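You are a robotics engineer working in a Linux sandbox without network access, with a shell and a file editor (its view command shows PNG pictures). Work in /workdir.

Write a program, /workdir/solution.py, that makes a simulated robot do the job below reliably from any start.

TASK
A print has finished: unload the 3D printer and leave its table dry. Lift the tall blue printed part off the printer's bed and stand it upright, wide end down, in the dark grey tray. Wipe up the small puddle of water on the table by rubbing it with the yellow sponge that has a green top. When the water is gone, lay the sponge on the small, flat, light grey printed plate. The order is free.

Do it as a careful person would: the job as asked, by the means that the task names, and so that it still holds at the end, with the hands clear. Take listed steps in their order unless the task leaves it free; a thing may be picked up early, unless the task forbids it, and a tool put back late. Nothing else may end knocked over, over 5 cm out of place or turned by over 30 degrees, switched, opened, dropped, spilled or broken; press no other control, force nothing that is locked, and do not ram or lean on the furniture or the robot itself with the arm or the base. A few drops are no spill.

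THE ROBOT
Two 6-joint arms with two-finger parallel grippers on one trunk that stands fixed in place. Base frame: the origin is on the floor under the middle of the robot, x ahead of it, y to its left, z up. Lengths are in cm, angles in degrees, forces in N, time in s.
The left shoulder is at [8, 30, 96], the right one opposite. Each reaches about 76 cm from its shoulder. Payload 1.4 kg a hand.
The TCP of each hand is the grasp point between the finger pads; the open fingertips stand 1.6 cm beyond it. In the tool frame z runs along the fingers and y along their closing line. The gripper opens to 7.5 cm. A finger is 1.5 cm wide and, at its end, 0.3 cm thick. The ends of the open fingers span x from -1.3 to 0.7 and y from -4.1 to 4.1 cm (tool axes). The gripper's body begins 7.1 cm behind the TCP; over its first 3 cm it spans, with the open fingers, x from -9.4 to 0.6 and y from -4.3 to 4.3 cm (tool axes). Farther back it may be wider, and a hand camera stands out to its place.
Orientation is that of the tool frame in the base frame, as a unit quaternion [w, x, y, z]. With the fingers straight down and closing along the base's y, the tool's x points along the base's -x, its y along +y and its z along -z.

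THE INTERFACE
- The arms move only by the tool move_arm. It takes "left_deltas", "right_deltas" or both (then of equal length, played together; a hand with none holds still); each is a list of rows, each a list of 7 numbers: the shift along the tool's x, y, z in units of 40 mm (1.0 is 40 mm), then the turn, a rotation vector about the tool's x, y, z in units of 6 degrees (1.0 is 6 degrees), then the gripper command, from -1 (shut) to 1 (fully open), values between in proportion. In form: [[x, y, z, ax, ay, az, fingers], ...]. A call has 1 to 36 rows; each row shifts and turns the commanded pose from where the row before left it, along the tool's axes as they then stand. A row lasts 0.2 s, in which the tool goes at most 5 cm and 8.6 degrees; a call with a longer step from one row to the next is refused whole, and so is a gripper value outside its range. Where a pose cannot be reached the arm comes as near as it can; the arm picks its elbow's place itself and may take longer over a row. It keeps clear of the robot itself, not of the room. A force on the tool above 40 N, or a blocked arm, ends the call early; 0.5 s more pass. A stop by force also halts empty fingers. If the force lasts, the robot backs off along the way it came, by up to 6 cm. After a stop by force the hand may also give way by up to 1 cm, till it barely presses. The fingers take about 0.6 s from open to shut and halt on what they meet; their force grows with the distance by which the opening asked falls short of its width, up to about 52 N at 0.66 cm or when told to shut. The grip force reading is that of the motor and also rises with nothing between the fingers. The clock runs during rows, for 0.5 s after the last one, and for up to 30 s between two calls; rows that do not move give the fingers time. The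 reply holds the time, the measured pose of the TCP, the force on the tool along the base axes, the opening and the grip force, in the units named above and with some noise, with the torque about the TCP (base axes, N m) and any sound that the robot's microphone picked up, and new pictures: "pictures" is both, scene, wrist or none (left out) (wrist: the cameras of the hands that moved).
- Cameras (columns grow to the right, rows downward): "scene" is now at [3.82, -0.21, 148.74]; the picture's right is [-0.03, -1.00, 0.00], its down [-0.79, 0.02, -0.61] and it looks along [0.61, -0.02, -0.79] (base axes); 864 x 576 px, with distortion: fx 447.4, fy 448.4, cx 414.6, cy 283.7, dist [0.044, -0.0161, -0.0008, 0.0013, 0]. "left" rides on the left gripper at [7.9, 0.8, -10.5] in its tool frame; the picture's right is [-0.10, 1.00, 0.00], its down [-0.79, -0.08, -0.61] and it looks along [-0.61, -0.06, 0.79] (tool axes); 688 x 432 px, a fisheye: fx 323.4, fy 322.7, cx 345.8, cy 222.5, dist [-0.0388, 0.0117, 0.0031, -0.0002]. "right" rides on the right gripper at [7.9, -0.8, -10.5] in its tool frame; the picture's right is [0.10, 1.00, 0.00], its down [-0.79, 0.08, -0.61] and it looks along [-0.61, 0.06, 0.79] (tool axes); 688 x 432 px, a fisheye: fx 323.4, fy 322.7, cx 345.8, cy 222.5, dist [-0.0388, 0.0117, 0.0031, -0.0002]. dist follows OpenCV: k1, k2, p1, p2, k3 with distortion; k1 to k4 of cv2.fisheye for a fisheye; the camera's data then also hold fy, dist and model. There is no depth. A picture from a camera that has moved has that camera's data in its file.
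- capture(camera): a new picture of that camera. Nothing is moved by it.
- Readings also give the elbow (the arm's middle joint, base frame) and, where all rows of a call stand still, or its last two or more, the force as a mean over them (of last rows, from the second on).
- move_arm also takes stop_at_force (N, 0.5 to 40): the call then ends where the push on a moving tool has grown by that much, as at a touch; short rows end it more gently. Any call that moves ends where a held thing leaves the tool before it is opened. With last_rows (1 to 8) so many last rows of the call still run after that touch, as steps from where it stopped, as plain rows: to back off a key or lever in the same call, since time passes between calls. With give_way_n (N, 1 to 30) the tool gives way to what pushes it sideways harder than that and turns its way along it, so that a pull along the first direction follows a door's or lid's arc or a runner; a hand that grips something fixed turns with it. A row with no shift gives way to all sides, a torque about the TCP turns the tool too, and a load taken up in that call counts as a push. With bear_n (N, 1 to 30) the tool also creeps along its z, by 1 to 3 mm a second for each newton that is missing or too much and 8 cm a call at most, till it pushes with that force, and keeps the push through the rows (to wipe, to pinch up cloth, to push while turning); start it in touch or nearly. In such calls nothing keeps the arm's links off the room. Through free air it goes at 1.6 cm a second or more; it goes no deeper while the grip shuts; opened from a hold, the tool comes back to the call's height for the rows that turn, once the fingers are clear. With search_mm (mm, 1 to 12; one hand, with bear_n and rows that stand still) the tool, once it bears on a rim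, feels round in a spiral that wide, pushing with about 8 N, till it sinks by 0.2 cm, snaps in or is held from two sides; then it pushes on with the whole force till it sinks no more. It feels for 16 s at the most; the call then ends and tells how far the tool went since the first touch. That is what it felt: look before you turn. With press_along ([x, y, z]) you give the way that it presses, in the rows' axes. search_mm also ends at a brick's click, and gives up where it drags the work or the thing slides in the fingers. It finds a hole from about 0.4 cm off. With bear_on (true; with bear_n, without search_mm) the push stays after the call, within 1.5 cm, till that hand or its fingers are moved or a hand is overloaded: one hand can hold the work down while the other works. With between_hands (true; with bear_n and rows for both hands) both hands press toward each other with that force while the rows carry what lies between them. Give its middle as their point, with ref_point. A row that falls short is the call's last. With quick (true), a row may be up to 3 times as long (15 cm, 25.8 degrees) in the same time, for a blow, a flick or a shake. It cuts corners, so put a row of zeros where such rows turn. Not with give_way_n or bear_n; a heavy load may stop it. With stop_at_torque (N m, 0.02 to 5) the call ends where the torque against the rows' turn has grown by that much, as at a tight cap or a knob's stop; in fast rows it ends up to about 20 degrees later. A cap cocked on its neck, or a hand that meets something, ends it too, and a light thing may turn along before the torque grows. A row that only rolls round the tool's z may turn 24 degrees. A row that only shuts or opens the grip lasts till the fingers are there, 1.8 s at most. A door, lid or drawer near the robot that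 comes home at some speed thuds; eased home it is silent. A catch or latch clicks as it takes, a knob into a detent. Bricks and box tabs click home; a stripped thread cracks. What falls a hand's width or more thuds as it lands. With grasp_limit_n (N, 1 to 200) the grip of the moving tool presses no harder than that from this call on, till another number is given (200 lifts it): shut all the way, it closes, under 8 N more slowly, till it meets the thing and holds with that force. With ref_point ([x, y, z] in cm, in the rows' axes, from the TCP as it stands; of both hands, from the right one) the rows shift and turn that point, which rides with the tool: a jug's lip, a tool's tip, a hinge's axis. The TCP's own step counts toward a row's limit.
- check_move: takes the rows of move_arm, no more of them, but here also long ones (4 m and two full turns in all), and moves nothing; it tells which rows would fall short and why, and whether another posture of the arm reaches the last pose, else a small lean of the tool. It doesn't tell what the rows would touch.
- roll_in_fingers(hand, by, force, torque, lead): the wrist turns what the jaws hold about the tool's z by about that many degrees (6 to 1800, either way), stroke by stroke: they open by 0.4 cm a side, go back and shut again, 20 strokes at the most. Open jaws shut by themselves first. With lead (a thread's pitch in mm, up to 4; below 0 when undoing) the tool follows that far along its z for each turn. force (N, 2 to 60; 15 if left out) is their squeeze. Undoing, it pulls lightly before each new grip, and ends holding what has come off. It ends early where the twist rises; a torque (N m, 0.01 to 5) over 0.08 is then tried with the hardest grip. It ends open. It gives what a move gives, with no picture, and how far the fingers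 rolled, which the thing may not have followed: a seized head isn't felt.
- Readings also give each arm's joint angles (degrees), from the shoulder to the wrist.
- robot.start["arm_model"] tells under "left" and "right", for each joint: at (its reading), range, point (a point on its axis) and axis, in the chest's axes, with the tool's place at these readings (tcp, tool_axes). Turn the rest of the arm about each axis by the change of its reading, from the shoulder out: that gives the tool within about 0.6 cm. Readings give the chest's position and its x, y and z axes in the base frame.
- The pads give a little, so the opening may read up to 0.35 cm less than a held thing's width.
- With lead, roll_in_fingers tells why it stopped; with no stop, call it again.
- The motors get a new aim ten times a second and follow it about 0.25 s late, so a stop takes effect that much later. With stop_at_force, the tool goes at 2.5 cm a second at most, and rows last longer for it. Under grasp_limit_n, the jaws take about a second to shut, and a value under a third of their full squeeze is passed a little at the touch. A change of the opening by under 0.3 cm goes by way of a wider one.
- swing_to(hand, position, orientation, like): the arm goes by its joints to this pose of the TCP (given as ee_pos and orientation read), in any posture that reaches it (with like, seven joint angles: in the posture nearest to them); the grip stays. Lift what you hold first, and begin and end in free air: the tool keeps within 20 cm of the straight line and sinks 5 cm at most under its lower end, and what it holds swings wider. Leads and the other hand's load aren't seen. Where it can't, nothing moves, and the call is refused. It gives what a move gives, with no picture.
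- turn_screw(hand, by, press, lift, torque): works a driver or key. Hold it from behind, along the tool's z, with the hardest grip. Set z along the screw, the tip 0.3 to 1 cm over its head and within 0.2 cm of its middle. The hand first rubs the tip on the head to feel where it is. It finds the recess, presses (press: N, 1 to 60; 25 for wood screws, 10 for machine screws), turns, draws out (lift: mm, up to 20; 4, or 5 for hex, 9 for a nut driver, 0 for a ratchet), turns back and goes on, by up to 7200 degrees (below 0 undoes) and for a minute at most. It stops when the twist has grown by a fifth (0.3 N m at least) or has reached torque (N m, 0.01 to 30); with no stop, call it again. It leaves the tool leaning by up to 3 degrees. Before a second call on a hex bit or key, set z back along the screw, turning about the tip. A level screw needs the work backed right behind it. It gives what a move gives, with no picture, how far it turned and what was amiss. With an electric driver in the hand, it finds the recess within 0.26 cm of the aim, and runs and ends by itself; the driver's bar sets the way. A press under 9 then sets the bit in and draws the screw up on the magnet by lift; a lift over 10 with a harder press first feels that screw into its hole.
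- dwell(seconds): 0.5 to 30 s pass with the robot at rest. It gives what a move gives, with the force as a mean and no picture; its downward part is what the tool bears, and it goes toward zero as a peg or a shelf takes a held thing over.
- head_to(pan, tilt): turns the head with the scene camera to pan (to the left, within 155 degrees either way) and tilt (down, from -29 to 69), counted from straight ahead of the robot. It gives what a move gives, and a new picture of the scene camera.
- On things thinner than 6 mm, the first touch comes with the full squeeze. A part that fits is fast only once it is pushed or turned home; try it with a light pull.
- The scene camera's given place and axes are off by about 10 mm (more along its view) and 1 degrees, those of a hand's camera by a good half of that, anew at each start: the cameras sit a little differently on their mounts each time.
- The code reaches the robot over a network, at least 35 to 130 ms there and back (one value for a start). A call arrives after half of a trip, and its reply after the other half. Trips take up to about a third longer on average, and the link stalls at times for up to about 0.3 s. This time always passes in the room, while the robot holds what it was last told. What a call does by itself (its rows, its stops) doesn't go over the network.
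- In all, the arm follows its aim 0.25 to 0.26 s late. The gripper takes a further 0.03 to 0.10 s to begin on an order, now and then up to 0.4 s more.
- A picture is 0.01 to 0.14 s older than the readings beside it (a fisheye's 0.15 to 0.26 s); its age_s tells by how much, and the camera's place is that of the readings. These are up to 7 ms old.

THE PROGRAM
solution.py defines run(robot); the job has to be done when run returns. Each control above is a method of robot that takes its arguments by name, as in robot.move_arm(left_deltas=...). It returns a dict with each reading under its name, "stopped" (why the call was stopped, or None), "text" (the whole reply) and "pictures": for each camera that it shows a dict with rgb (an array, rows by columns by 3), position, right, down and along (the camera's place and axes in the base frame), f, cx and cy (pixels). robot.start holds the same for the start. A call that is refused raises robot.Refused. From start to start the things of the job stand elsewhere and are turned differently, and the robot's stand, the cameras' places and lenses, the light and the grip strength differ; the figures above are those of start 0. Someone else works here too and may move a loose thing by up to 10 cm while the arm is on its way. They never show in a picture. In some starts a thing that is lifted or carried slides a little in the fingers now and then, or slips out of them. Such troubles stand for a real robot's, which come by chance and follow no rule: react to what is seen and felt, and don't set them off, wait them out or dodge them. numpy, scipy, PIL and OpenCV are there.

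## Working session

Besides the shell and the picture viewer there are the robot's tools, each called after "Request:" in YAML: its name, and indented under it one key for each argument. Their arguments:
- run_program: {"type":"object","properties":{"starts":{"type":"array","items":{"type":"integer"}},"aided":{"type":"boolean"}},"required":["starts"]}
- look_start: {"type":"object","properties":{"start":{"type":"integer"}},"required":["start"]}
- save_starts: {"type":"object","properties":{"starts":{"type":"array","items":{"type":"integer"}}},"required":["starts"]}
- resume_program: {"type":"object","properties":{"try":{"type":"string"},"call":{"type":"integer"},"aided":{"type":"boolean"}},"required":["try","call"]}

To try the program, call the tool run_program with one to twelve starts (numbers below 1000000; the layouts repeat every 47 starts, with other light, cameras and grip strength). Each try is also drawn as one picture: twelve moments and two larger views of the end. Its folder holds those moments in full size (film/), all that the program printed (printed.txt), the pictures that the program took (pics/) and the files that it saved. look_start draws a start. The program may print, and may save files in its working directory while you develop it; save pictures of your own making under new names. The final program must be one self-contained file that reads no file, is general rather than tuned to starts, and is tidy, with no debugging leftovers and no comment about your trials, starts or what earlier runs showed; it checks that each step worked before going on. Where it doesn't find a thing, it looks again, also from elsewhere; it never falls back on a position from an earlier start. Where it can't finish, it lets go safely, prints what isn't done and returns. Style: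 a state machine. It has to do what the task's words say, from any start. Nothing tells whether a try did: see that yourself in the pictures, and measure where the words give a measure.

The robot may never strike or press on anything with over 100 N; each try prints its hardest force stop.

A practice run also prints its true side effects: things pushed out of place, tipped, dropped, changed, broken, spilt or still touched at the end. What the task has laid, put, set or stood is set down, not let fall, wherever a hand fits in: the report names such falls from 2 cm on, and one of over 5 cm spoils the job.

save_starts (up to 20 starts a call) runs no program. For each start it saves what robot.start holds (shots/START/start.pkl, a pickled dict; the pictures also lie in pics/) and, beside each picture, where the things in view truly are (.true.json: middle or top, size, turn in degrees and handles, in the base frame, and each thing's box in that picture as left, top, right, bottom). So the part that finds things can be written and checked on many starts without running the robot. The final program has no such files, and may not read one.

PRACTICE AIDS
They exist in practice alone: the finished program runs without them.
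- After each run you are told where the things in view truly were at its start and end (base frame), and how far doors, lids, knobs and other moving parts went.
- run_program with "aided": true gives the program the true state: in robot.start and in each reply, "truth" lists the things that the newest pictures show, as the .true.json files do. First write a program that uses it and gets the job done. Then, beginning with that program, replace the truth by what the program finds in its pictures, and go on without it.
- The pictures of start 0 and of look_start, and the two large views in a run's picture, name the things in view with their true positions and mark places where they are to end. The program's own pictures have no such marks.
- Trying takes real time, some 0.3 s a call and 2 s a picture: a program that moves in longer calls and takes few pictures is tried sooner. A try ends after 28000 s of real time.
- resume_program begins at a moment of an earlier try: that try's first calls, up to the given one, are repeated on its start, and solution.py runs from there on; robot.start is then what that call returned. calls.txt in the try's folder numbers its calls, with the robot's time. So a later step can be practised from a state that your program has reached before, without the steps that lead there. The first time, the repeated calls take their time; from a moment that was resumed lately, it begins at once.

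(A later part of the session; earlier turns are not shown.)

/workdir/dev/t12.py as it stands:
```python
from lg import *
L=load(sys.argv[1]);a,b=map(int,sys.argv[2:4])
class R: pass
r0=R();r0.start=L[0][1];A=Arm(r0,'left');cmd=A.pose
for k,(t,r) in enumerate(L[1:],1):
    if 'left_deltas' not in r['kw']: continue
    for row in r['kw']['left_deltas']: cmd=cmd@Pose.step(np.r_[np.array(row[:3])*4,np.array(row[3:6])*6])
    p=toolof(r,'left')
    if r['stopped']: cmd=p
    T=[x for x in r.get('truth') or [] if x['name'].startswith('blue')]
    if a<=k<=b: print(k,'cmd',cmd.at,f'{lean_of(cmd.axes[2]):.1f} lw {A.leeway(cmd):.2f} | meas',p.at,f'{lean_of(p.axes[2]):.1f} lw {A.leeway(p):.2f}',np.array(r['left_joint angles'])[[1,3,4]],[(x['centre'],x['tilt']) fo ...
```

```bash
cd /workdir/dev; sed -n '/== GRASP_PART/,/== GRASP_SPONGE/p' ../runs/011_start4/trace.txt | cut -c1-210 | head -120; python3 t12.py 011_start4 20 80
```

```text
== GRASP_PART
  #11 t=17.7 l n=9 d=24.9 at=[ 34.08  33.46 103.23] hd=0 lean=40.3 w=7.5 F=[2.0, 1.9, 3.7]  
  #12 t=20.6 l n=11 d=31.5 at=[ 64.21  24.75 109.4 ] hd=-5 lean=87.1 w=7.5 F=[-7.5, 2.0, -1.2]  
  #13 t=21.4 l n=1 d=0.0 at=[ 64.24  24.75 109.44] hd=-5 lean=87.2 w=7.5 F=[-3.6, 0.7, -0.9] PIC 
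    fit blue part hand: mid [ 82.11  23.53 102.12] yaw -0 tilt [-2.   2.8] agr 0.89/0.79 truth [81.0, 23.9, 105.8] -90.0 0
  #14 t=24.8 l n=13 d=9.9 at=[ 73.96  24.21 107.72] hd=-5 lean=100.2 w=7.5 F=[-8.6, -0.5, 1.9]  
  #15 t=25.7 l n=1 d=0.5 at=[ 74.01  24.46 107.72] hd=-5 lean=100.6 w=7.5 F=[-5.4, 0.9, -0.4]  
  #16 t=26.5 l n=1 d=0.5 at=[ 73.98  24.46 107.58] hd=-5 lean=100.5 w=7.5 F=[1.3, 0.6, 1.1]  
  #17 t=27.3 l n=1 d=0.0 at=[ 73.98  24.46 107.56] hd=-5 lean=100.5 w=7.5 F=[0.9, -0.1, 1.6] PIC 
    fit blue part hand: mid [ 82.7   23.55 102.85] yaw -0 tilt [-1.5  5.6] agr 0.93/1.00 truth [81.0, 23.9, 105.8] -90.0 0
  #18 t=30.3 l n=11 d=8.3 at=[ 82.23  23.7  106.64] hd=-5 lean=102.1 w=7.5 F=[-11.5, 1.3, 0.3]  
  #19 t=31.3 l n=2 d=1.4 at=[ 82.5   23.7  107.15] hd=-5 lean=104.5 w=7.5 F=[9.2, -0.4, 0.2]  
  #20 t=32.3 l n=2 d=0.9 at=[ 82.11  23.74 107.89] hd=-5 lean=103.9 w=7.5 F=[0.3, -0.2, -1.9]  
  #21 t=33.1 l n=1 d=0.0 at=[ 82.11  23.73 107.89] hd=-5 lean=103.9 w=7.5 F=[-2.4, -0.4, -2.0] PIC 
    fit blue part hand: mid [ 83.55  23.39 103.58] yaw -0 tilt [-2.   5.3] agr 0.82/0.60 truth [81.0, 23.9, 105.8] -90.0 0
  #22 t=34.4 l n=2 d=1.0 at=[ 82.35  23.72 110.14] hd=-5 lean=106.5 w=7.5 F=[-0.7, 0.2, 1.9]  
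  #23 t=35.6 l n=3 d=2.2 at=[ 82.45  23.69 110.  ] hd=-5 lean=108.3 w=7.5 F=[-3.6, 0.7, 2.8]  
  #24 t=36.8 l n=3 d=2.1 at=[ 82.84  23.67 107.33] hd=-5 lean=104.7 w=7.5 F=[-3.2, -0.4, 0.7]  
  #25 t=37.6 l n=1 d=0.7 at=[ 82.9   23.66 106.8 ] hd=-5 lean=104.0 w=7.5 F=[-3.2, -0.4, 1.6]  
  #26 t=38.4 l n=1 d=0.0 at=[ 82.9   23.66 106.8 ] hd=-5 lean=104.0 w=7.5 F=[-3.9, 0.3, 1.1] PIC 
    fit blue part hand: NONE of 2 truth [81.0, 23.9, 105.8] -90.0 0
GRASP_PART failed: the hand camera does not see the blue part
== RECOVER
  #27 t=39.9 l n=4 d=0.0 at=[ 82.9   23.66 106.8 ] hd=-5 lean=104.0 w=7.5 F=[-4.1, -0.2, 1.2]  
  #28 t=41.9 l n=7 d=11.0 at=[ 72.1   24.67 104.45] hd=-5 lean=101.7 w=7.5 F=[3.8, 0.0, -1.9]  
  #29 t=45.1 l n=13 d=37.2 at=[ 34.08  33.19 102.82] hd=-0 lean=41.4 w=7.5 F=[-0.3, -0.2, -2.9]  
== SURVEY
  #30 t=47.7 l n=10 d=25.2 at=[ 21.12  55.9  103.45] hd=59 lean=20.4 w=7.5 F=[-1.6, -3.9, -3.7]  
  #31 t=48.8 head_to {'pan': 0, 'tilt': 47}
    fit blue part head: mid [ 82.23  22.83 105.8 ] yaw 0 tilt [-0. -0.] agr 0.82/1.00 truth [81.0, 23.9, 105.8] -90.0 0
    fit sponge head: mid [ 39.7  -33.57  91.6 ] yaw 166 tilt [-0. -0.] agr 0.85/1.00 truth [39.9, -32.0, 91.6]  
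    fit sponge head: mid [ 38.82 -32.48  93.  ] yaw -166 tilt [-87.2 -22.3] agr 0.66/1.00 truth [39.9, -32.0, 91.6]  
    fit tray head: mid [64.32  0.81 91.4 ] yaw 117 tilt [-0.  0.] agr 0.89/1.00 truth [63.4, 1.9, 91.4] -63.0 0
    fit plate head: mid [ 45.67 -11.08  90.7 ] yaw 66 tilt [0. 0.] agr 0.94/1.00 truth [45.4, -10.1, 90.7] -113.0 0
    water (array([ 57.31, -21.37,  90.  ]), 26.25) ['the blue part does not stand in the tray', 'the table is still wet', 'the sponge does not lie on the plate'] headcorr [0. 0. 0.] [0. 0. 0.]
== GRASP_PART
  #32 t=53.0 l n=9 d=25.2 at=[ 34.01  33.3  102.92] hd=0 lean=39.5 w=7.5 F=[-0.9, 0.7, -2.5]  
  #33 t=55.8 l n=11 d=31.5 at=[ 64.16  24.7  109.93] hd=-5 lean=87.2 w=7.5 F=[-5.0, 1.7, -1.3]  
  #34 t=56.6 l n=1 d=0.0 at=[ 64.16  24.68 109.94] hd=-5 lean=87.2 w=7.5 F=[-4.7, 0.7, -1.1] PIC 
    fit blue part hand: mid [ 82.1   23.49 102.1 ] yaw -0 tilt [-1.8  3.4] agr 0.89/0.85 truth [81.0, 23.9, 105.8] -90.0 0
  #35 t=60.0 l n=13 d=10.1 at=[ 74.06  24.12 107.79] hd=-5 lean=101.1 w=7.5 F=[-7.6, 0.4, 0.7]  
  #36 t=60.8 l n=1 d=0.5 at=[ 74.06  24.51 108.16] hd=-5 lean=101.9 w=7.5 F=[-0.1, -0.5, 3.0]  
  #37 t=61.6 l n=1 d=0.7 at=[ 74.07  24.48 107.79] hd=-5 lean=101.9 w=7.5 F=[1.7, -0.4, 1.8]  
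  #38 t=62.5 l n=1 d=0.0 at=[ 74.07  24.48 107.79] hd=-5 lean=101.9 w=7.5 F=[0.3, 0.5, 2.7] PIC 
    fit blue part hand: mid [ 82.68  23.5  102.83] yaw -0 tilt [-1.5  5.6] agr 0.93/1.00 truth [81.0, 23.9, 105.8] -90.0 0
  #39 t=65.7 l n=11 d=8.2 at=[ 82.51  23.82 105.3 ] hd=-4 lean=102.0 w=7.5 F=[1.7, -0.6, 1.4]  
  #40 t=67.1 l n=4 d=2.7 at=[ 82.08  23.61 108.01] hd=-5 lean=105.7 w=7.5 F=[14.2, -0.8, -0.5]  
  #41 t=67.9 l n=1 d=0.0 at=[ 82.09  23.64 107.96] hd=-5 lean=105.7 w=7.5 F=[5.0, -0.4, -1.6] PIC 
    fit blue part hand: mid [ 84.25  23.08 104.63] yaw -0 tilt [-4.   3.1] agr 0.82/0.51 truth [81.0, 23.9, 105.8] -90.0 0
  #42 t=69.2 l n=3 d=1.8 at=[ 81.87  23.66 112.61] hd=-5 lean=109.6 w=7.5 F=[-4.1, 0.4, 3.6]  
  #43 t=70.2 l n=5 d=4.0 at=[ 82.88  23.45 106.88] hd=-5 lean=104.3 w=7.5 F=[2.6, 0.0, -3.1]  
  #44 t=71.0 l n=3 d=2.2 at=[ 82.86  23.66 107.16] hd=-5 lean=104.7 w=7.5 F=[1.0, 0.1, -2.3]  
  #45 t=71.7 l n=3 d=2.0 at=[ 82.55  23.51 109.15] hd=-5 lean=106.8 w=7.5 F=[1.8, -0.1, 0.2]  
  #46 t=72.7 l n=1 d=0.0 at=[ 82.55  23.5  109.14] hd=-5 lean=106.8 w=7.5 F=[1.2, -0.5, -0.7] PIC 
    fit blue part hand: mid [ 82.02  23.22 103.49] yaw -0 tilt [-2.  5.] agr 0.86/0.66 truth [81.0, 23.9, 105.8] -90.0 0
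  #47 t=74.6 l n=5 d=1.7 at=[ 81.61  23.59 107.16] hd=-5 lean=98.6 w=7.5 F=[6.2, -0.7, -1.1]  
  #48 t=75.4 l n=1 d=0.6 at=[ 81.74  23.49 107.86] hd=-5 lean=98.8 w=7.5 F=[6.3, 0.0, -0.5]  
  #49 t=76.3 l n=1 d=0.0 at=[ 81.74  23.49 107.88] hd=-5 lean=98.8 w=7.5 F=[9.8, -1.4, -0.3] PIC 
    fit blue part hand: mid [ 83.27  23.09 103.65] yaw -0 tilt [-1.9  5.3] agr 0.87/1.00 truth [81.0, 23.9, 105.8] -90.0 0
  #50 t=78.1 l n=5 d=1.1 at=[ 82.69  23.34 107.82] hd=-5 lean=104.3 w=7.5 F=[1.0, -0.3, 0.1]  
  #51 t=78.9 l n=1 d=0.0 at=[ 82.84  23.32 107.01] hd=-5 lean=104.5 w=7.5 F=[4.5, 0.2, -1.8] PIC 
    fit blue part hand: NONE of 2 truth [81.0, 23.9, 105.8] -90.0 0
  #52 t=81.6 l n=8 d=0.0 at=[ 82.72  23.35 107.59] hd=-5 lean=104.7 w=3.02 F=[-6.2, 0.6, -0.5]  
    held at [10.28 -0.48 -2.75] lean 109.8
== LIFT_PART
  #53 t=82.8 l n=8 d=5.4 at=[ 82.15  23.38 111.03] hd=-5 lean=107.3 w=3.02 F=[-4.5, -0.2, 1.4]  
  #54 t=83.6 l n=1 d=0.0 at=[ 81.38  23.45 114.68] hd=-5 lean=112.6 w=3.02 F=[-3.4, 0.3, 2.4] PIC 
    fit blue part hand: NONE of 1 truth [82.3, 23.7, 105.8] -90.0 2
  #55 t=86.9 l n=13 d=14.1 at=[ 68.94  24.53 111.16] hd=-5 lean=104.2 w=2.9 F=[4.7, 0.0, -2.9]  
    held at [10.28 -0.48 -2.75] lean 109.8
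== SET_PART
  #56 t=87.7 l n=1 d=0.0 at=[ 68.71  24.4  110.08] hd=-5 lean=102.5 w=2.9 F=[-3.3, 0.1, -4.3] PIC 
    fit blue part hand: mid [ 70.6   24.53 104.77] yaw 0 tilt [-0.4  1.2] agr 0.58/0.86 truth [71.4, 24.2, 108.5] -96.0 59
  #57 t=89.0 head_to {'pan': 0, 'tilt': 47}
    fit foot of the blue part head: NONE of 1 truth [72.0, 24.1, 112.2] -96.0 63
    fit tray head: mid [64.31  0.8  91.4 ] yaw 117 tilt [-0.  0.] agr 0.89/1.00 truth [63.4, 1.9, 91.4] -63.0 0
  #58 t=92.5 l n=13 d=20.3 at=[ 61.71   5.13 109.36] hd=-54 lean=101.1 w=2.9 F=[-5.0, 2.5, 0.0]  
  #59 t=93.7 l n=3 d=2.2 at=[ 61.87   4.9  107.71] hd=-55 lean=100.0 w=2.9 F=[0.6, -0.7, 2.7]  
  #60 t=94.5 l n=1 d=0.0 at=[ 61.87   4.88 107.7 ] hd=-55 lean=100.2 w=2.9 F=[0.2, -0.3, 1.2] PIC 
    fit blue part hand: mid [ 63.9    2.21 102.7 ] yaw -51 tilt [-1.8 -3.3] agr 0.68/0.88 truth [62.9, 1.0, 108.3] -146.0 58
  #61 t=95.8 head_to {'pan': 0, 'tilt': 47}
    fit foot of the blue part head: NONE of 1 truth [62.9, 1.0, 108.3] -146.0 58
    fit tray head: mid [64.37  0.83 91.4 ] yaw 116 tilt [-0.  0.] agr 0.88/0.87 truth [63.4, 1.9, 91.4] -63.0 0
    touch_down to [ 60.57   5.1  100.53]
  #62 t=97.9 l n=6 d=1.8 at=[ 60.62   4.91 104.95] hd=-46 lean=97.5 w=2.9 F=[4.9, -1.3, -3.5]  
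  #63 t=98.9 l n=2 d=1.6 at=[ 60.44   5.03 106.29] hd=-46 lean=98.6 w=2.9 F=[-2.0, 1.4, -2.8]  
  #64 t=100.3 l n=4 d=3.0 at=[ 60.47   5.1  104.83] hd=-46 lean=99.8 w=2.9 F=[0.5, 0.4, 0.9]  
  #65 t=101.2 l n=1 d=0.6 at=[ 60.53   5.06 104.32] hd=-46 lean=100.0 w=2.9 F=[2.5, -0.6, 0.3]  
  #66 t=102.0 l n=1 d=0.6 at=[ 60.46   5.1  103.73] hd=-46 lean=100.0 w=2.9 F=[1.4, 0.0, 2.1]  
  #67 t=102.8 l n=1 d=0.6 at=[ 60.5    5.04 103.05] hd=-46 lean=100.0 w=2.9 F=[0.7, -0.9, 1.8]  
  #68 t=103.6 l n=1 d=0.6 at=[ 60.53   5.03 102.42] hd=-46 lean=99.9 w=2.9 F=[-0.3, 1.1, 1.5]  
  #69 t=104.4 l n=1 d=0.6 at=[ 60.52   5.05 101.92] hd=-46 lean=99.9 w=2.9 F=[0.8, 1.3, 1.3]  
  #70 t=105.2 l n=1 d=0.6 at=[ 60.56   5.06 101.25] hd=-46 lean=99.9 w=2.9 F=[-0.7, -0.1, 1.6]  
  #71 t=106.0 l n=1 d=0.6 at=[ 60.56   5.04 101.04] hd=-46 lean=100.3 w=2.88 F=[0.3, 0.2, 2.1]  
  #72 t=106.8 l n=1 d=0.6 at=[ 60.57   5.01 101.13] hd=-46 lean=101.3 w=2.88 F=[-0.4, 1.2, 3.4]  
    touch 0.60 above expected, height_error -2.00
  #73 t=108.4 l n=4 d=0.0 at=[ 60.58   5.05 101.22] hd=-46 lean=101.8 w=3.89 F=[1.0, 1.1, 2.7]  
  #74 t=110.0 l n=4 d=0.0 at=[ 60.6    5.09 101.21] hd=-46 lean=101.8 w=7.49 F=[-1.0, 1.2, 1.9]  
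  #75 t=112.2 l n=8 d=12.5 at=[ 53.17  12.7  106.58] hd=-45 lean=101.5 w=7.49 F=[5.5, -1.4, -2.0]  
  #76 t=115.0 l n=11 d=26.3 at=[ 33.7   32.92 102.98] hd=-0 lean=39.4 w=7.49 F=[-2.8, -3.1, -4.4]  
    held at [12.37  0.2   1.59] lean 96.8
== SURVEY
  #77 t=117.3 l n=9 d=25.2 at=[ 21.08  55.98 103.16] hd=59 lean=20.1 w=7.49 F=[-1.6, -3.1, -4.4]  
  #78 t=118.4 head_to {'pan': 0, 'tilt': 47}
    fit blue part head: NONE of 3 truth [56.8, 6.4, 94.2] -133.0 85
    fit sponge head: mid [ 39.7  -33.56  91.6 ] yaw 167 tilt [-0. -0.] agr 0.85/1.00 truth [39.9, -32.0, 91.6]  
    fit sponge head: mid [ 38.77 -32.39  93.  ] yaw -169 tilt [-88.3 -17.4] agr 0.67/1.00 truth [39.9, -32.0, 91.6]  
    fit tray head: mid [64.27  0.85 91.4 ] yaw 117 tilt [-0.  0.] agr 0.83/1.00 truth [63.4, 1.9, 91.4] -63.0 0
    fit plate head: mid [ 45.67 -11.08  90.7 ] yaw 66 tilt [0. 0.] agr 0.94/1.00 truth [45.4, -10.1, 90.7] -113.0 0
  #79 t=121.3 head_to {'pan': -22, 'tilt': 52}
    fit blue part head: NONE of 2 truth [56.8, 6.4, 94.2] -133.0 85
    fit sponge head: mid [ 39.82 -33.52  91.6 ] yaw 167 tilt [-0. -0.] agr 0.83/1.00 truth [39.9, -32.0, 91.6]  
    fit sponge head: mid [ 39.02 -32.69  93.  ] yaw -172 tilt [-89.  -13.2] agr 0.66/1.00 truth [39.9, -32.0, 91.6]  
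    fit tray head: mid [64.21  0.92 91.4 ] yaw 117 tilt [-0.  0.] agr 0.82/1.00 truth [63.4, 1.9, 91.4] -63.0 0
    fit plate head: mid [ 45.66 -11.01  90.7 ] yaw 66 tilt [0. 0.] agr 0.94/1.00 truth [45.4, -10.1, 90.7] -113.0 0
  #80 t=124.1 head_to {'pan': 22, 'tilt': 42}
    fit blue part head: NONE of 1 truth [56.8, 6.4, 94.2] -133.0 85
    fit sponge head: mid [ 40.03 -33.36  91.6 ] yaw 167 tilt [-0. -0.] agr 0.84/1.00 truth [39.9, -32.0, 91.6]  
    fit sponge head: mid [ 38.96 -32.22  93.  ] yaw -174 tilt [-89.5  -9.5] agr 0.64/1.00 truth [39.9, -32.0, 91.6]  
    fit tray head: mid [64.27  0.71 91.4 ] yaw 116 tilt [-0.  0.] agr 0.83/1.00 truth [63.4, 1.9, 91.4] -63.0 0
20 cmd [ 81.97  24.02 109.23] 104.8 lw 0.44 | meas [ 82.11  23.74 107.89] 103.9 lw 0.52 [ 69.9  30.8 -24.6] [([81.0, 23.9, 105.8], 0)] 
21 cmd [ 81.97  24.02 109.23] 104.8 lw 0.44 | meas [ 82.11  23.73 107.89] 103.9 lw 0.52 [ 69.9  30.8 -24.6] [([81.0, 23.9, 105.8], 0)] 
22 cmd [ 82.9   23.9  109.38] 106.8 lw -0.40 | meas [ 82.35  23.72 110.14] 106.5 lw -0.05 [ 76.4  15.  -17.9] [([81.0, 23.9, 105.8], 0)] left hand out of reach, approached as far as the arm can: row 2 (row 2: the arm is stretch
23 cmd [ 83.61  23.81 107.26] 106.3 lw -0.73 | meas [ 82.45  23.69 110.  ] 108.3 lw -0.05 [ 76.9  16.3 -21.5] [([81.0, 23.9, 105.8], 0)] left hand out of reach, approached as far as the arm can: row 3 (row 3: the arm is stretch
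24 cmd [ 84.14  23.75 105.27] 104.0 lw -1.01 | meas [ 82.84  23.67 107.33] 104.7 lw -0.05 [ 78.2  16.2 -19.2] [([81.0, 23.9, 105.8], 0)] 
25 cmd [ 84.36  23.69 105.96] 105.3 lw -1.29 | meas [ 82.9   23.66 106.8 ] 104.0 lw -0.05 [ 78.6  16.  -18.6] [([81.0, 23.9, 105.8], 0)] left hand out of reach, approached as far as the arm can: row 1 (row 1: the arm is stretch
26 cmd [ 84.36  23.69 105.96] 105.3 lw -1.29 | meas [ 82.9   23.66 106.8 ] 104.0 lw -0.05 [ 78.6  16.  -18.6] [([81.0, 23.9, 105.8], 0)] 
27 cmd [ 84.36  23.69 105.96] 105.3 lw -1.29 | meas [ 82.9   23.66 106.8 ] 104.0 lw -0.05 [ 78.6  16.  -18.5] [([81.0, 23.9, 105.8], 0)] 
28 cmd [ 73.4   24.66 105.71] 105.3 lw 6.55 | meas [ 72.1   24.67 104.45] 101.7 lw 6.90 [ 41.8  89.9 -53.3] [([81.0, 23.9, 105.8], 0)] 
29 cmd [ 35.55  33.36 101.88] 43.6 lw 9.86 | meas [ 34.08  33.19 102.82] 41.4 lw 8.66 [-24.9 119.9  44. ] [([81.0, 23.9, 105.8], 0)] 
30 cmd [ 22.61  56.25 101.54] 21.1 lw 5.01 | meas [ 21.12  55.9  103.45] 20.4 lw 3.96 [-2.  94.1 67.6] [([81.0, 23.9, 105.8], 0)] 
32 cmd [ 35.57  33.39 101.45] 41.4 lw 9.56 | meas [ 34.01  33.3  102.92] 39.5 lw 8.20 [-23.3 117.8  46.4] [([81.0, 23.9, 105.8], 0)] 
33 cmd [ 65.71  24.58 109.64] 89.9 lw 11.83 | meas [ 64.16  24.7  109.93] 87.2 lw 12.79 [ 17.7  99.  -23.9] [([81.0, 23.9, 105.8], 0)] 
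34 cmd [ 65.71  24.58 109.64] 89.9 lw 11.83 | meas [ 64.16  24.68 109.94] 87.2 lw 12.76 [ 17.7  99.  -23.9] [([81.0, 23.9, 105.8], 0)] 
35 cmd [ 75.62  24.29 107.58] 103.7 lw 6.93 | meas [ 74.06  24.12 107.79] 101.1 lw 8.14 [ 42.8  79.2 -43.1] [([81.0, 23.9, 105.8], 0)] 
36 cmd [ 75.54  24.6  107.21] 103.5 lw 7.11 | meas [ 74.06  24.51 108.16] 101.9 lw 8.16 [ 42.7  79.3 -44.1] [([81.0, 23.9, 105.8], 0)] 
37 cmd [ 75.46  24.52 106.47] 102.6 lw 7.27 | meas [ 74.07  24.48 107.79] 101.9 lw 8.24 [ 43.   79.6 -44.5] [([81.0, 23.9, 105.8], 0)] 
38 cmd [ 75.46  24.52 106.47] 102.6 lw 7.27 | meas [ 74.07  24.48 107.79] 101.9 lw 8.24 [ 43.   79.6 -44.4] [([81.0, 23.9, 105.8], 0)] 
39 cmd [ 83.61  23.75 106.76] 105.7 lw -0.67 | meas [ 82.51  23.82 105.3 ] 102.0 lw 0.50 [ 72.   30.6 -24.6] [([81.0, 23.9, 105.8], 0)] 
40 cmd [ 83.16  23.63 109.42] 108.7 lw -0.62 | meas [ 82.08  23.61 108.01] 105.7 lw 0.61 [ 70.   32.2 -27.9] [([81.0, 23.9, 105.8], 0)] 
41 cmd [ 83.16  23.63 109.42] 108.7 lw -0.62 | meas [ 82.09  23.64 107.96] 105.7 lw 0.61 [ 70.   32.2 -27.9] [([81.0, 23.9, 105.8], 0)] 
42 cmd [ 84.55  23.38 110.55] 109.0 lw -2.22 | meas [ 81.87  23.66 112.61] 109.6 lw -0.04 [ 74.4  16.5 -20.6] [([81.0, 23.9, 105.8], 0)] left hand out of reach, approached as far as the arm can: row 2 (row 2: the arm is stretch
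43 cmd [ 86.18  23.11 106.94] 105.4 lw -3.28 | meas [ 82.88  23.45 106.88] 104.3 lw -0.04 [ 78.8  15.6 -18.7] [([81.0, 23.9, 105.8], 0)] left hand out of reach, approached as far as the arm can: row 2 (row 2: the arm is stretch
44 cmd [ 86.79  23.04 109.1 ] 107.1 lw -4.20 | meas [ 82.86  23.66 107.16] 104.7 lw -0.04 [ 78.1  16.9 -19.7] [([81.0, 23.9, 105.8], 0)] left hand out of reach, approached as far as the arm can: row 1 (row 1: the arm is stretch
45 cmd [ 87.38  22.77 110.98] 108.4 lw -5.14 | meas [ 82.55  23.51 109.15] 106.8 lw -0.04 [ 77.9  14.7 -19.2] [([81.0, 23.9, 105.8], 0)] left hand out of reach, approached as far as the arm can: row 1 (row 1: the arm is stretch
46 cmd [ 87.38  22.77 110.98] 108.4 lw -5.14 | meas [ 82.55  23.5  109.14] 106.8 lw -0.04 [ 77.9  14.7 -19.2] [([81.0, 23.9, 105.8], 0)] 
47 cmd [ 86.5   22.77 109.57] 100.7 lw -4.46 | meas [ 81.61  23.59 107.16] 98.6 lw 0.69 [ 67.   33.2 -18.8] [([81.0, 23.9, 105.8], 0)] 
48 cmd [ 86.49  22.68 110.17] 101.0 lw -4.56 | meas [ 81.74  23.49 107.86] 98.8 lw 0.42 [ 68.2  29.3 -16.4] [([81.0, 23.9, 105.8], 0)] 
49 cmd [ 86.49  22.68 110.17] 101.0 lw -4.56 | meas [ 81.74  23.49 107.88] 98.8 lw 0.41 [ 68.3  29.2 -16.3] [([81.0, 23.9, 105.8], 0)] 
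50 cmd [ 87.5   22.49 110.42] 108.2 lw -5.17 | meas [ 82.69  23.34 107.82] 104.3 lw -0.04 [ 77.   17.2 -18.5] [([81.0, 23.9, 105.8], 0)] 
51 cmd [ 87.5   22.49 110.42] 108.2 lw -5.17 | meas [ 82.84  23.32 107.01] 104.5 lw -0.03 [ 78.3  16.7 -19.5] [([81.0, 23.9, 105.8], 0)] 
52 cmd [ 87.5   22.49 110.42] 108.2 lw -5.17 | meas [ 82.72  23.35 107.59] 104.7 lw -0.01 [ 76.3  19.4 -20.5] [([80.5, 23.9, 106.0], 1)] 
53 cmd [ 85.11  22.73 115.29] 108.2 lw -4.01 | meas [ 82.15  23.38 111.03] 107.3 lw -0.05 [ 75.1  16.4 -18.9] [([81.4, 23.8, 105.9], 2)] left hand out of reach, approached as far as the arm can: row 3 (row 3: the arm is stretch
54 cmd [ 85.11  22.73 115.29] 108.2 lw -4.01 | meas [ 81.38  23.45 114.68] 112.6 lw -0.02 [ 74.   15.5 -22.1] [([82.3, 23.7, 105.8], 2)] 
55 cmd [ 71.37  24.05 118.36] 108.2 lw 7.78 | meas [ 68.94  24.53 111.16] 104.2 lw 7.68 [ 30.3  94.9 -49.5] [([70.7, 24.3, 105.6], 56)] 
56 cmd [ 71.37  24.05 118.36] 108.2 lw 7.78 | meas [ 68.71  24.4  110.08] 102.5 lw 7.82 [ 30.2  96.1 -48.8] [([71.4, 24.2, 108.5], 59)] 
58 cmd [ 64.45   4.55 114.88] 103.4 lw 7.31 | meas [ 61.71   5.13 109.36] 101.1 lw 7.47 [ 33.1  92.8 -50.5] [([62.8, 1.4, 110.0], 59)] 
59 cmd [ 64.42   4.28 112.67] 102.0 lw 7.79 | meas [ 61.87   4.9  107.71] 100.0 lw 7.38 [ 34.9  92.8 -51.2] [([62.9, 1.1, 108.3], 58)] 
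60 cmd [ 64.42   4.28 112.67] 102.0 lw 7.79 | meas [ 61.87   4.88 107.7 ] 100.2 lw 7.30 [ 34.9  92.8 -51.2] [([62.9, 1.0, 108.3], 58)] 
62 cmd [ 63.17   4.51 111.45] 101.0 lw 8.82 | meas [ 60.62   4.91 104.95] 97.5 lw 7.08 [ 30.9 102.8 -52.2] [([62.3, 1.5, 105.4], 56)] 
63 cmd [ 63.     4.72 113.02] 102.4 lw 8.81 | meas [ 60.44   5.03 106.29] 98.6 lw 7.11 [ 29.5 102.9 -52.2] [([62.2, 1.6, 106.9], 57)] 
64 cmd [ 63.23   4.67 110.03] 102.4 lw 7.68 | meas [ 60.47   5.1  104.83] 99.8 lw 6.05 [ 31.6 104.7 -57.6] [([62.2, 1.7, 105.6], 58)] 
65 cmd [ 63.26   4.66 109.43] 102.4 lw 7.46 | meas [ 60.53   5.06 104.32] 100.0 lw 5.78 [ 32.4 105.  -58.8] [([62.3, 1.7, 105.1], 58)] 
66 cmd [ 63.29   4.66 108.84] 102.4 lw 7.23 | meas [ 60.46   5.1  103.73] 100.0 lw 5.54 [ 33.  105.6 -60. ] [([62.2, 1.7, 104.5], 58)] 
67 cmd [ 63.33   4.65 108.24] 102.4 lw 7.01 | meas [ 60.5    5.04 103.05] 100.0 lw 5.31 [ 33.9 105.9 -61.1] [([62.2, 1.7, 103.9], 58)] 
68 cmd [ 63.36   4.65 107.64] 102.4 lw 6.80 | meas [ 60.53   5.03 102.42] 99.9 lw 5.10 [ 34.8 106.1 -62.2] [([62.3, 1.7, 103.2], 58)] 
69 cmd [ 63.39   4.64 107.04] 102.4 lw 6.58 | meas [ 60.52   5.05 101.92] 99.9 lw 4.91 [ 35.5 106.4 -63.3] [([62.2, 1.7, 102.7], 58)] 
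70 cmd [ 63.42   4.64 106.44] 102.4 lw 6.37 | meas [ 60.56   5.06 101.25] 99.9 lw 4.67 [ 36.4 106.6 -64.4] [([62.3, 1.7, 102.1], 58)] 
71 cmd [ 63.45   4.63 105.84] 102.4 lw 6.16 | meas [ 60.56   5.04 101.04] 100.3 lw 4.46 [ 36.9 106.8 -65.5] [([62.3, 1.7, 101.9], 58)] 
72 cmd [ 63.48   4.63 105.24] 102.4 lw 5.95 | meas [ 60.57   5.01 101.13] 101.3 lw 4.09 [ 37.4 106.9 -67.3] [([62.3, 1.7, 102.1], 59)] 
73 cmd [ 63.48   4.63 105.24] 102.4 lw 5.95 | meas [ 60.58   5.05 101.22] 101.8 lw 3.95 [ 37.6 107.  -68. ] [([56.8, 6.4, 94.2], 85)] 
74 cmd [ 63.48   4.63 105.24] 102.4 lw 5.95 | meas [ 60.6    5.09 101.21] 101.8 lw 3.95 [ 37.6 107.  -68. ] [([56.8, 6.4, 94.2], 85)] 
75 cmd [ 55.72  12.51 111.12] 102.4 lw 6.12 | meas [ 53.17  12.7  106.58] 101.5 lw 4.16 [ 14.5 128.1 -67. ] [([56.8, 6.4, 94.2], 85)] 
76 cmd [ 36.81  32.98 107.1 ] 40.9 lw 7.16 | meas [ 33.7   32.92 102.98] 39.4 lw 8.08 [-24. 118.  47.] [([56.8, 6.4, 94.2], 85)] 
77 cmd [ 24.24  56.13 106.79] 20.7 lw 2.44 | meas [ 21.08  55.98 103.16] 20.1 lw 4.02 [-1.9 94.6 67.1] [([56.8, 6.4, 94.2], 85)] 
```

```bash
cd /workdir/dev; sed -n '/== GRASP_PART/,/== GRASP_SPONGE/p' ../runs/011_start29/trace.txt | cut -c1-210 | head -90; python3 t7.py
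```

```text
== GRASP_PART
  #11 t=17.4 l n=9 d=24.9 at=[ 34.45  33.45 103.17] hd=1 lean=39.9 w=7.51 F=[0.0, -0.2, 1.4]  
  #12 t=19.6 l n=8 d=24.7 at=[ 57.83  29.64 109.7 ] hd=-1 lean=83.5 w=7.51 F=[-8.4, 1.2, -2.3]  
  #13 t=20.4 l n=1 d=0.0 at=[ 57.85  29.64 109.71] hd=-1 lean=83.5 w=7.51 F=[-4.4, 0.9, -2.0] PIC 
    fit blue part hand: mid [ 77.43  28.58 102.24] yaw -0 tilt [-7.4  5.3] agr 0.88/0.69 truth [76.0, 28.9, 105.8] -90.0 0
  #14 t=24.3 l n=16 d=12.1 at=[ 69.82  29.2  108.38] hd=-1 lean=87.6 w=7.51 F=[-6.5, 0.9, -0.1]  
  #15 t=25.1 l n=1 d=0.5 at=[ 69.91  29.11 108.1 ] hd=-1 lean=87.2 w=7.51 F=[-10.4, 0.7, -1.5]  
  #16 t=25.8 l n=1 d=0.0 at=[ 69.9   29.11 108.13] hd=-1 lean=87.2 w=7.51 F=[-5.6, -0.2, 0.0] PIC 
    fit blue part hand: mid [ 77.17  27.87 102.94] yaw -1 tilt [-7.5  4.9] agr 0.88/1.00 truth [76.0, 28.9, 105.8] -90.0 0
  #17 t=28.6 l n=10 d=7.6 at=[ 77.37  28.38 107.97] hd=-1 lean=86.5 w=7.51 F=[-8.4, 0.9, -1.3]  
  #18 t=29.3 l n=1 d=0.0 at=[ 77.37  28.37 107.98] hd=-1 lean=86.5 w=7.51 F=[-6.7, -0.6, -0.6] PIC 
    fit blue part hand: mid [ 77.58  27.42 103.77] yaw -1 tilt [-7.2  5. ] agr 0.92/1.00 truth [76.0, 28.9, 105.8] -90.0 0
  #19 t=30.3 l n=1 d=0.8 at=[ 77.73  27.48 107.68] hd=-2 lean=87.4 w=7.51 F=[-10.2, 0.0, -1.1]  
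  #20 t=31.0 l n=1 d=0.0 at=[ 77.72  27.47 107.7 ] hd=-2 lean=87.4 w=7.51 F=[-6.2, 1.2, -0.4] PIC 
    fit blue part hand: mid [ 77.44  27.51 103.62] yaw -1 tilt [-7.5  4.2] agr 0.91/1.00 truth [76.0, 28.9, 105.8] -90.0 0
  #21 t=33.8 l n=8 d=0.0 at=[ 77.77  27.43 107.8 ] hd=-2 lean=87.7 w=3.05 F=[-6.5, 0.8, -0.4]  
    held at [10.96 -1.17 -0.52] lean 91.7
== LIFT_PART
  #22 t=35.9 l n=8 d=5.0 at=[ 77.78  27.41 110.95] hd=-2 lean=85.5 w=3.05 F=[2.0, 0.1, -0.3]  
  #23 t=36.7 l n=1 d=0.0 at=[ 77.77  27.4  110.97] hd=-2 lean=85.5 w=3.05 F=[4.3, 0.1, -0.2] PIC 
    fit blue part hand: mid [ 77.21  27.42 107.17] yaw -1 tilt [0.3 5.4] agr 0.95/0.74 truth [75.7, 28.6, 109.1] -88.0 9
  #24 t=40.0 l n=13 d=14.1 at=[ 63.83  27.95 112.44] hd=-2 lean=85.3 w=3.05 F=[6.0, 1.1, 0.5]  
    held at [10.73 -0.01 -0.37] lean 90.9
== SET_PART
  #25 t=40.8 l n=1 d=0.0 at=[ 63.83  27.94 112.42] hd=-2 lean=85.2 w=3.05 F=[4.4, 0.3, 0.8] PIC 
    fit blue part hand: mid [ 63.02  27.98 108.37] yaw -1 tilt [1.  9.5] agr 0.94/0.75 truth [62.0, 28.9, 110.8] -88.0 9
  #26 t=41.9 head_to {'pan': 0, 'tilt': 47}
    fit foot of the blue part head: mid [ 61.28  30.39 104.31] yaw -1 tilt [1.  9.5] agr 0.80/0.60 truth [62.0, 28.9, 110.8] -88.0 9
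    fit tray head: mid [56.44 -0.52 91.4 ] yaw 93 tilt [-0.  0.] agr 0.91/1.00 truth [56.3, 1.5, 91.4] -87.0 0
  #27 t=43.6 l n=4 d=5.6 at=[ 63.66  27.94 107.88] hd=-2 lean=86.3 w=3.05 F=[-0.3, 0.0, 1.7]  
  #28 t=47.6 l n=17 d=29.5 at=[ 57.27  -0.82 105.41] hd=-21 lean=86.3 w=3.05 F=[-5.1, 4.0, -0.3]  
  #29 t=48.4 l n=1 d=0.0 at=[ 57.27  -0.83 105.43] hd=-21 lean=86.5 w=3.05 F=[-3.9, 2.4, -0.6] PIC 
    fit blue part hand: mid [ 56.82  -0.61 101.57] yaw -20 tilt [4.  6.5] agr 0.94/0.75 truth [56.1, 0.0, 103.5] -108.0 9
  #30 t=49.5 head_to {'pan': 0, 'tilt': 47}
    fit foot of the blue part head: mid [55.97 -1.03 97.48] yaw -20 tilt [4.  6.5] agr 0.67/0.57 truth [56.1, -0.1, 103.5] -108.0 9
    fit tray head: mid [56.51  0.36 91.4 ] yaw 93 tilt [-0.  0.] agr 0.86/0.37 truth [56.3, 1.5, 91.4] -87.0 0
    touch_down to [56.61  0.23 99.49]
  #31 t=50.8 l n=2 d=1.2 at=[ 56.9   -0.24 104.4 ] hd=-21 lean=87.5 w=3.05 F=[3.9, -1.6, 0.7]  
  #32 t=51.8 l n=2 d=1.2 at=[ 56.58   0.37 105.59] hd=-20 lean=89.2 w=3.05 F=[7.2, -5.6, -0.8]  
  #33 t=53.1 l n=4 d=3.0 at=[ 56.56   0.36 103.92] hd=-20 lean=90.5 w=3.05 F=[0.8, -0.7, 1.1]  
  #34 t=53.9 l n=1 d=0.6 at=[ 56.49   0.36 103.34] hd=-20 lean=90.5 w=3.05 F=[-1.3, 0.6, 0.9]  
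  #35 t=54.6 l n=1 d=0.6 at=[ 56.48   0.35 102.75] hd=-20 lean=90.6 w=3.05 F=[0.6, -0.3, 2.6]  
  #36 t=55.4 l n=1 d=0.6 at=[ 56.49   0.39 102.14] hd=-20 lean=90.6 w=3.05 F=[1.0, -1.6, 2.4]  
  #37 t=56.1 l n=1 d=0.6 at=[ 56.39   0.4  101.49] hd=-20 lean=90.5 w=3.05 F=[-0.1, 0.0, 3.1]  
  #38 t=56.9 l n=1 d=0.6 at=[ 56.38   0.32 100.99] hd=-20 lean=90.5 w=3.05 F=[-0.4, 0.7, 0.2]  
  #39 t=57.6 l n=1 d=0.6 at=[ 56.45   0.31 100.29] hd=-20 lean=90.5 w=3.05 F=[-1.6, 1.6, 1.0]  
  #40 t=58.4 l n=1 d=0.6 at=[56.48  0.32 99.85] hd=-20 lean=90.6 w=3.05 F=[0.1, -0.6, 3.1]  
  #41 t=59.1 l n=1 d=0.6 at=[56.51  0.28 99.56] hd=-20 lean=91.3 w=3.05 F=[-2.9, -0.1, 3.7]  
  #42 t=59.9 l n=1 d=0.6 at=[56.54  0.27 99.68] hd=-20 lean=92.1 w=3.05 F=[-1.2, 0.2, 3.3]  
    touch 0.19 above expected, height_error -2.16
  #43 t=61.5 l n=4 d=0.0 at=[56.55  0.27 99.69] hd=-20 lean=92.1 w=4.05 F=[-0.8, 0.3, 3.1]  
  #44 t=63.0 l n=4 d=0.0 at=[56.52  0.31 99.74] hd=-20 lean=92.4 w=7.45 F=[-0.2, -0.5, 3.2]  
  #45 t=65.2 l n=8 d=12.5 at=[ 46.67   3.8  104.98] hd=-20 lean=92.0 w=7.45 F=[3.7, -1.9, -1.0]  
  #46 t=67.7 l n=10 d=31.4 at=[ 33.4   33.09 103.02] hd=1 lean=39.9 w=7.45 F=[-3.7, 0.0, -4.6]  
    held at [10.77  0.08 -0.75] lean 94.0
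== SURVEY
  #47 t=70.1 l n=9 d=24.9 at=[ 21.31  55.99 103.24] hd=59 lean=20.1 w=7.45 F=[-4.0, -6.1, -5.3]  
  #48 t=71.1 head_to {'pan': 0, 'tilt': 47}
    fit blue part head: mid [56.46 -0.45 96.9 ] yaw -0 tilt [-0. -0.] agr 0.83/1.00 truth [55.6, 0.5, 97.3] -100.0 0
    fit sponge head: mid [ 35.1  -24.51  91.6 ] yaw 119 tilt [-0.  0.] agr 0.74/1.00 truth [35.4, -23.1, 91.6]  
    fit sponge head: mid [ 35.11 -23.39  93.  ] yaw 119 tilt [-43.9  78.6] agr 0.60/1.00 truth [35.4, -23.1, 91.6]  
    fit tray head: mid [56.46  0.46 91.4 ] yaw 93 tilt [-0.  0.] agr 0.90/0.78 truth [56.3, 1.5, 91.4] -87.0 0
    fit plate head: mid [36.67  8.88 90.7 ] yaw 71 tilt [0. 0.] agr 0.95/1.00 truth [37.2, 9.6, 90.7] 71.0 0
    water (array([ 52.33, -16.82,  90.  ]), 18.4375) ['the table is still wet', 'the sponge does not lie on the plate'] headcorr [ 0.35 -0.18 -0.01] [0.23 0.45 0.01]
== GRASP_SPONGE
 0 lean 86 sh 0.0 lw 2.8 lift 0.3/0 | set [-0.4  0.7] tw -30 tip  0 gap 2.4 lw 10.0 | sp lean 32 roll   0 rel -24 lw 11.3 6.2 | lay skew   0 lw 10.5 look [8.3, 6.5, 5.2] 0.2s
 1 lean 96 sh 0.3 lw 0.7 lift 1.5/2 | set [-0.1  0.8] tw -10 tip  6 gap 2.1 lw 8.2 | sp lean 36 roll   0 rel  18 lw 12.4 8.0 | lay skew  18 lw 4.1 look [2.4] 0.2s
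 2 lean 86 sh 0.0 lw 2.8 lift 0.3/0 | set [2.3 0.1] tw -30 tip  0 gap 2.2 lw 9.3 | sp lean 36 roll   0 rel  37 lw 11.1 4.9 | lay skew -18 lw 3.9 look [6.7, 1.8] 0.2s
 3 lean 97 sh 0.3 lw 0.6 lift 1.5/2 | set [0.4 0.7] tw  10 tip 15 gap 2.0 lw 6.8 | sp lean 34 roll   0 rel  17 lw 5.9 6.1 | lay skew -18 lw 4.4 look [6.4] 0.2s
 4 lean 97 sh 0.3 lw 0.6 lift 1.5/2 | set [-3.8 -0.1] tw -30 tip  6 gap 1.9 lw 9.3 | sp lean 34 roll   0 rel -10 lw 12.5 7.1 | lay skew   0 lw 9.1 look [7.8, 3.9, 3.4] 0.2s
 5 lean 86 sh 0.0 lw 2.8 lift 0.3/0 | set [ 0.1 -0.8] tw -10 tip  0 gap 2.6 lw 8.8 | sp lean 32 roll   0 rel -62 lw 6.4 0.8 | lay skew   0 lw 8.2 look [7.3, 3.2, 0.6] 0.2s
 6 lean 96 sh 0.3 lw 0.7 lift 1.5/2 | set [0.2 0.8] tw  10 tip  6 gap 2.1 lw 9.6 | sp lean 36 roll   0 rel  67 lw 5.0 -1.3 | lay skew   0 lw 8.3 look [7.4, 2.9] 0.2s
 7 lean 86 sh 0.0 lw 2.6 lift 0.3/0 | set [0.3 0.8] tw -10 tip  0 gap 2.6 lw 9.4 | sp lean 32 roll   0 rel -33 lw 10.0 5.5 | lay skew   0 lw 10.9 look [7.8, 7.1, 5.1] 0.2s
 8 lean 86 sh 0.0 lw 2.6 lift 0.3/0 | set [0.4 0.7] tw   0 tip  0 gap 2.5 lw 9.0 | sp lean 32 roll   0 rel -66 lw 5.0 -1.1 | lay skew   0 lw 7.5 look [4.7, 2.6, 1.5] 0.2s
 9 lean 97 sh 0.3 lw 0.6 lift 1.5/2 | set [0.2 0.8] tw  10 tip  6 gap 1.9 lw 7.5 | sp lean 34 roll -12 rel  79 lw 4.4 -0.8 | lay skew   0 lw 11.3 look [9.0, 8.2, 6.6] 0.2s
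10 lean 96 sh 0.3 lw 0.7 lift 1.5/2 | set [ 3.8 -0.2] tw   0 tip  6 gap 2.0 lw 8.1 | sp lean 36 roll   3 rel -76 lw 5.2 -0.5 | lay skew   0 lw 7.1 look [8.0, 3.6] 0.2s
12 lean 96 sh 0.3 lw 0.7 lift 1.5/2 | set [0.2 0.8] tw   0 tip  6 gap 2.1 lw 9.6 | sp lean 36 roll   0 rel  -2 lw 12.7 8.7 | lay skew   0 lw 4.8 look [6.9, 2.8] 0.2s
13 lean 86 sh 0.0 lw 2.6 lift 0.3/0 | set [0.4 0.7] tw   0 tip  0 gap 2.6 lw 9.6 | sp lean 32 roll   0 rel  42 lw 8.7 4.1 | lay skew   0 lw 4.4 look [2.3] 0.2s
14 lean 96 sh 0.3 lw 0.7 lift 1.5/2 | set [0.2 0.8] tw  10 tip  6 gap 2.1 lw 9.1 | sp lean 36 roll   0 rel   6 lw 13.1 8.4 | lay skew   0 lw 10.5 look [9.2, 5.7, 5.0] 0.2s
15 lean 86 sh 0.0 lw 2.6 lift 0.3/0 | set [-0.5 -0.6] tw   0 tip  3 gap 2.0 lw 10.7 | sp lean 32 roll   0 rel   8 lw 12.0 6.8 | lay skew   0 lw 8.8 look [6.7, 3.9, 3.2] 0.2s
16 lean 96 sh 0.3 lw 0.7 lift 1.5/2 | set [-0.3 -0.7] tw   0 tip  6 gap 2.0 lw 9.8 | sp lean 36 roll   0 rel   9 lw 10.4 8.3 | lay skew  12 lw 4.8 look [4.2] 0.2s
17 lean 96 sh 0.3 lw 0.7 lift 1.5/2 | set [0.3 0.7] tw  10 tip  6 gap 1.9 lw 9.6 | sp lean 36 roll   0 rel  13 lw 12.8 8.2 | lay skew   0 lw 8.9 look [8.3, 4.1, 1.1] 0.2s
18 lean 99 sh 0.6 lw 0.6 lift 1.8/0 | set [ 0.2 -0.8] tw -30 tip  9 gap 2.2 lw 3.3 | sp lean 34 roll   0 rel  33 lw 11.2 5.9 | lay skew  12 lw 4.1 look [1.5] 0.2s
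19 lean 96 sh 0.3 lw 0.7 lift 1.5/2 | set [0.4 0.7] tw  10 tip 12 gap 2.0 lw 11.1 | sp lean 36 roll   0 rel -10 lw 11.1 8.4 | lay skew  -6 lw 4.4 look [5.8] 0.2s
20 lean 96 sh 0.3 lw 0.7 lift 1.5/2 | set [ 3.8 -0.2] tw -10 tip  6 gap 2.0 lw 7.8 | sp lean 36 roll   0 rel   6 lw 9.5 8.3 | lay skew   0 lw 11.5 look [9.6, 8.0, 6.9] 0.2s
21 lean 86 sh 0.0 lw 2.8 lift 0.3/0 | set [ 0.1 -0.8] tw -10 tip  0 gap 2.6 lw 8.9 | sp lean 32 roll   0 rel  51 lw 8.8 3.1 | lay skew -48 lw 4.1 look [7.0, 1.4] 0.2s
22 lean 88 sh 0.0 lw 2.6 lift 0.3/0 | set [3.8 0.2] tw -10 tip  0 gap 2.2 lw 8.0 | sp lean 32 roll   0 rel  -9 lw 11.5 7.3 | lay skew   0 lw 11.2 look [8.2, 7.8, 5.7] 0.2s
23 lean 88 sh 0.0 lw 2.6 lift 0.3/0 | set [0.3 0.7] tw   0 tip  3 gap 2.3 lw 11.4 | sp lean 32 roll   0 rel -48 lw 8.9 3.6 | lay skew   0 lw 7.2 look [6.2, 1.7] 0.2s
24 lean 97 sh 0.3 lw 0.6 lift 1.5/2 | set [-0.4  0.7] tw -30 tip 15 gap 1.9 lw 3.6 | sp lean 34 roll   0 rel  14 lw 11.6 7.6 | lay skew   0 lw 6.2 look [6.2, 0.9] 0.2s
25 lean 86 sh 0.0 lw 2.8 lift 0.3/0 | set [-0.4 -0.7] tw -10 tip  0 gap 2.3 lw 9.0 | sp lean 32 roll   0 rel -50 lw 9.0 3.2 | lay skew   0 lw 7.2 look [6.4, 1.8] 0.2s
26 lean 97 sh 0.3 lw 0.6 lift 1.5/2 | set [0.3 0.7] tw   0 tip 12 gap 2.0 lw 7.1 | sp lean 34 roll   0 rel  12 lw 12.2 7.7 | lay skew -42 lw 4.6 look [6.7, 1.0] 0.2s
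27 lean 86 sh 0.0 lw 2.8 lift 0.3/0 | set [2.3 0.1] tw -20 tip  0 gap 2.1 lw 9.0 | sp lean 32 roll   6 rel -81 lw 4.6 -1.2 | lay skew   0 lw 7.2 look [5.7, 1.5, 0.9] 0.2s
28 lean 86 sh 0.0 lw 2.8 lift 0.3/0 | set [-0.4  0.7] tw -30 tip  0 gap 2.5 lw 9.4 | sp lean 32 roll   0 rel   8 lw 11.0 7.2 | lay skew   0 lw 4.2 look [6.6, 0.9] 0.2s
29 lean 86 sh 0.0 lw 2.9 lift 0.0/0 | set [-0.4 -0.7] tw   0 tip  0 gap 2.3 lw 9.5 | sp lean 32 roll   0 rel -74 lw 5.6 -0.3 | lay skew  -0 lw 7.4 look [7.9, 4.8, 2.7] 0.2s
30 lean 86 sh 0.0 lw 2.9 lift 0.0/0 | set [-0.1 -0.8] tw -10 tip  0 gap 2.6 lw 9.5 | sp lean 32 roll   0 rel -23 lw 11.1 6.5 | lay skew  -6 lw 4.2 look [6.7, 1.0] 0.2s
31 lean 86 sh 0.0 lw 2.6 lift 0.3/0 | set [0.4 0.7] tw -10 tip  0 gap 2.6 lw 10.4 | sp lean 32 roll   0 rel   3 lw 12.0 7.1 | lay skew  -6 lw 5.2 look [4.5] 0.2s
32 lean 86 sh 0.0 lw 2.8 lift 0.3/0 | set [ 3.8 -0.3] tw -10 tip  0 gap 2.3 lw 8.7 | sp lean 32 roll   0 rel -49 lw 8.4 3.3 | lay skew -18 lw 4.1 look [7.1, 1.6] 0.2s
33 lean 90 sh 0.0 lw 2.6 lift 0.3/0 | set [ 3.8 -0.1] tw -10 tip  3 gap 2.5 lw 8.2 | sp lean 38 roll   0 rel -16 lw 13.3 8.5 | lay skew   0 lw 8.9 look [9.3, 5.5, 2.1] 0.2s
34 lean 86 sh 0.0 lw 2.8 lift 0.3/0 | set [-2.3 -0.2] tw -30 tip  0 gap 1.9 lw 9.9 | sp lean 32 roll   0 rel  57 lw 6.6 1.3 | lay skew  -0 lw 5.9 look [7.6, 3.6, 1.4] 0.2s
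35 lean 86 sh 0.0 lw 2.8 lift 0.3/0 | set [-0.   0.8] tw -10 tip  0 gap 2.6 lw 9.1 | sp lean 32 roll   0 rel -58 lw 6.4 1.1 | lay skew  -6 lw 4.7 look [4.4] 0.2s
36 lean 86 sh 0.0 lw 2.8 lift 0.3/0 | set [-0.2  0.8] tw -10 tip  0 gap 2.6 lw 8.7 | sp lean 32 roll  -3 rel  74 lw 5.1 -0.9 | lay skew  30 lw 4.4 look [7.0, 1.5] 0.2s
37 lean 96 sh 0.3 lw 0.7 lift 1.5/2 | set [-0.4 -0.7] tw  10 tip 12 gap 2.0 lw 9.3 | sp lean 36 roll   0 rel -49 lw 9.5 4.1 | lay skew  12 lw 4.4 look [3.5] 0.2s
38 lean 96 sh 0.3 lw 0.7 lift 1.5/2 | set [-0.3 -0.7] tw   0 tip  9 gap 2.0 lw 10.7 | sp lean 36 roll   0 rel  64 lw 4.4 -1.7 | lay skew  12 lw 4.4 look [3.4] 0.2s
39 lean 97 sh 0.3 lw 0.6 lift 1.5/2 | set [-3.7  0.3] tw   0 tip 15 gap 2.0 lw 11.9 | sp lean 34 roll   0 rel  73 lw 5.0 -1.2 | lay skew   0 lw 8.7 look [6.7, 3.5, 3.0] 0.2s
40 lean 86 sh 0.0 lw 2.9 lift 0.0/0 | set [0.4 0.7] tw -10 tip  0 gap 2.3 lw 10.0 | sp lean 32 roll   0 rel  64 lw 6.5 0.8 | lay skew  18 lw 4.8 look [4.8] 0.2s
41 lean 96 sh 0.3 lw 0.7 lift 1.5/2 | set [0.1 0.8] tw -10 tip  6 gap 2.1 lw 8.2 | sp lean 36 roll   0 rel  40 lw 10.9 5.3 | lay skew   0 lw 5.6 look [8.1, 2.6] 0.2s
42 lean 96 sh 0.3 lw 0.7 lift 1.5/2 | set [-0.3 -0.7] tw   0 tip 12 gap 2.3 lw 11.0 | sp lean 36 roll   0 rel  67 lw 6.4 0.4 | lay skew   0 lw 5.7 look [8.0, 3.4, 0.6] 0.2s
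43 lean 96 sh 0.3 lw 0.7 lift 1.5/2 | set [-0.4  0.7] tw -30 tip 15 gap 2.1 lw 13.0 | sp lean 36 roll   0 rel -51 lw 9.1 3.7 | lay skew -18 lw 4.0 look [7.3, 1.6] 0.2s
44 lean 86 sh 0.0 lw 2.8 lift 0.3/0 | set [0.4 0.7] tw -10 tip  0 gap 2.6 lw 9.7 | sp lean 38 roll   0 rel   0 lw 10.6 7.3 | lay skew  60 lw 4.1 look [5.9, 2.4] 0.2s
45 lean 86 sh 0.0 lw 2.8 lift 0.3/0 | set [-0.2 -0.8] tw -10 tip  0 gap 2.6 lw 8.8 | sp lean 32 roll   0 rel -29 lw 10.7 4.5 | lay skew   0 lw 8.2 look [7.3, 3.2, 0.9] 0.2s
46 lean 86 sh 0.0 lw 2.8 lift 0.3/0 | set [ 0.5 -0.6] tw -30 tip  3 gap 2.0 lw 11.3 | sp lean 32 roll   0 rel -44 lw 8.6 3.9 | lay skew   0 lw 7.5 look [6.8, 2.3] 0.2s
```

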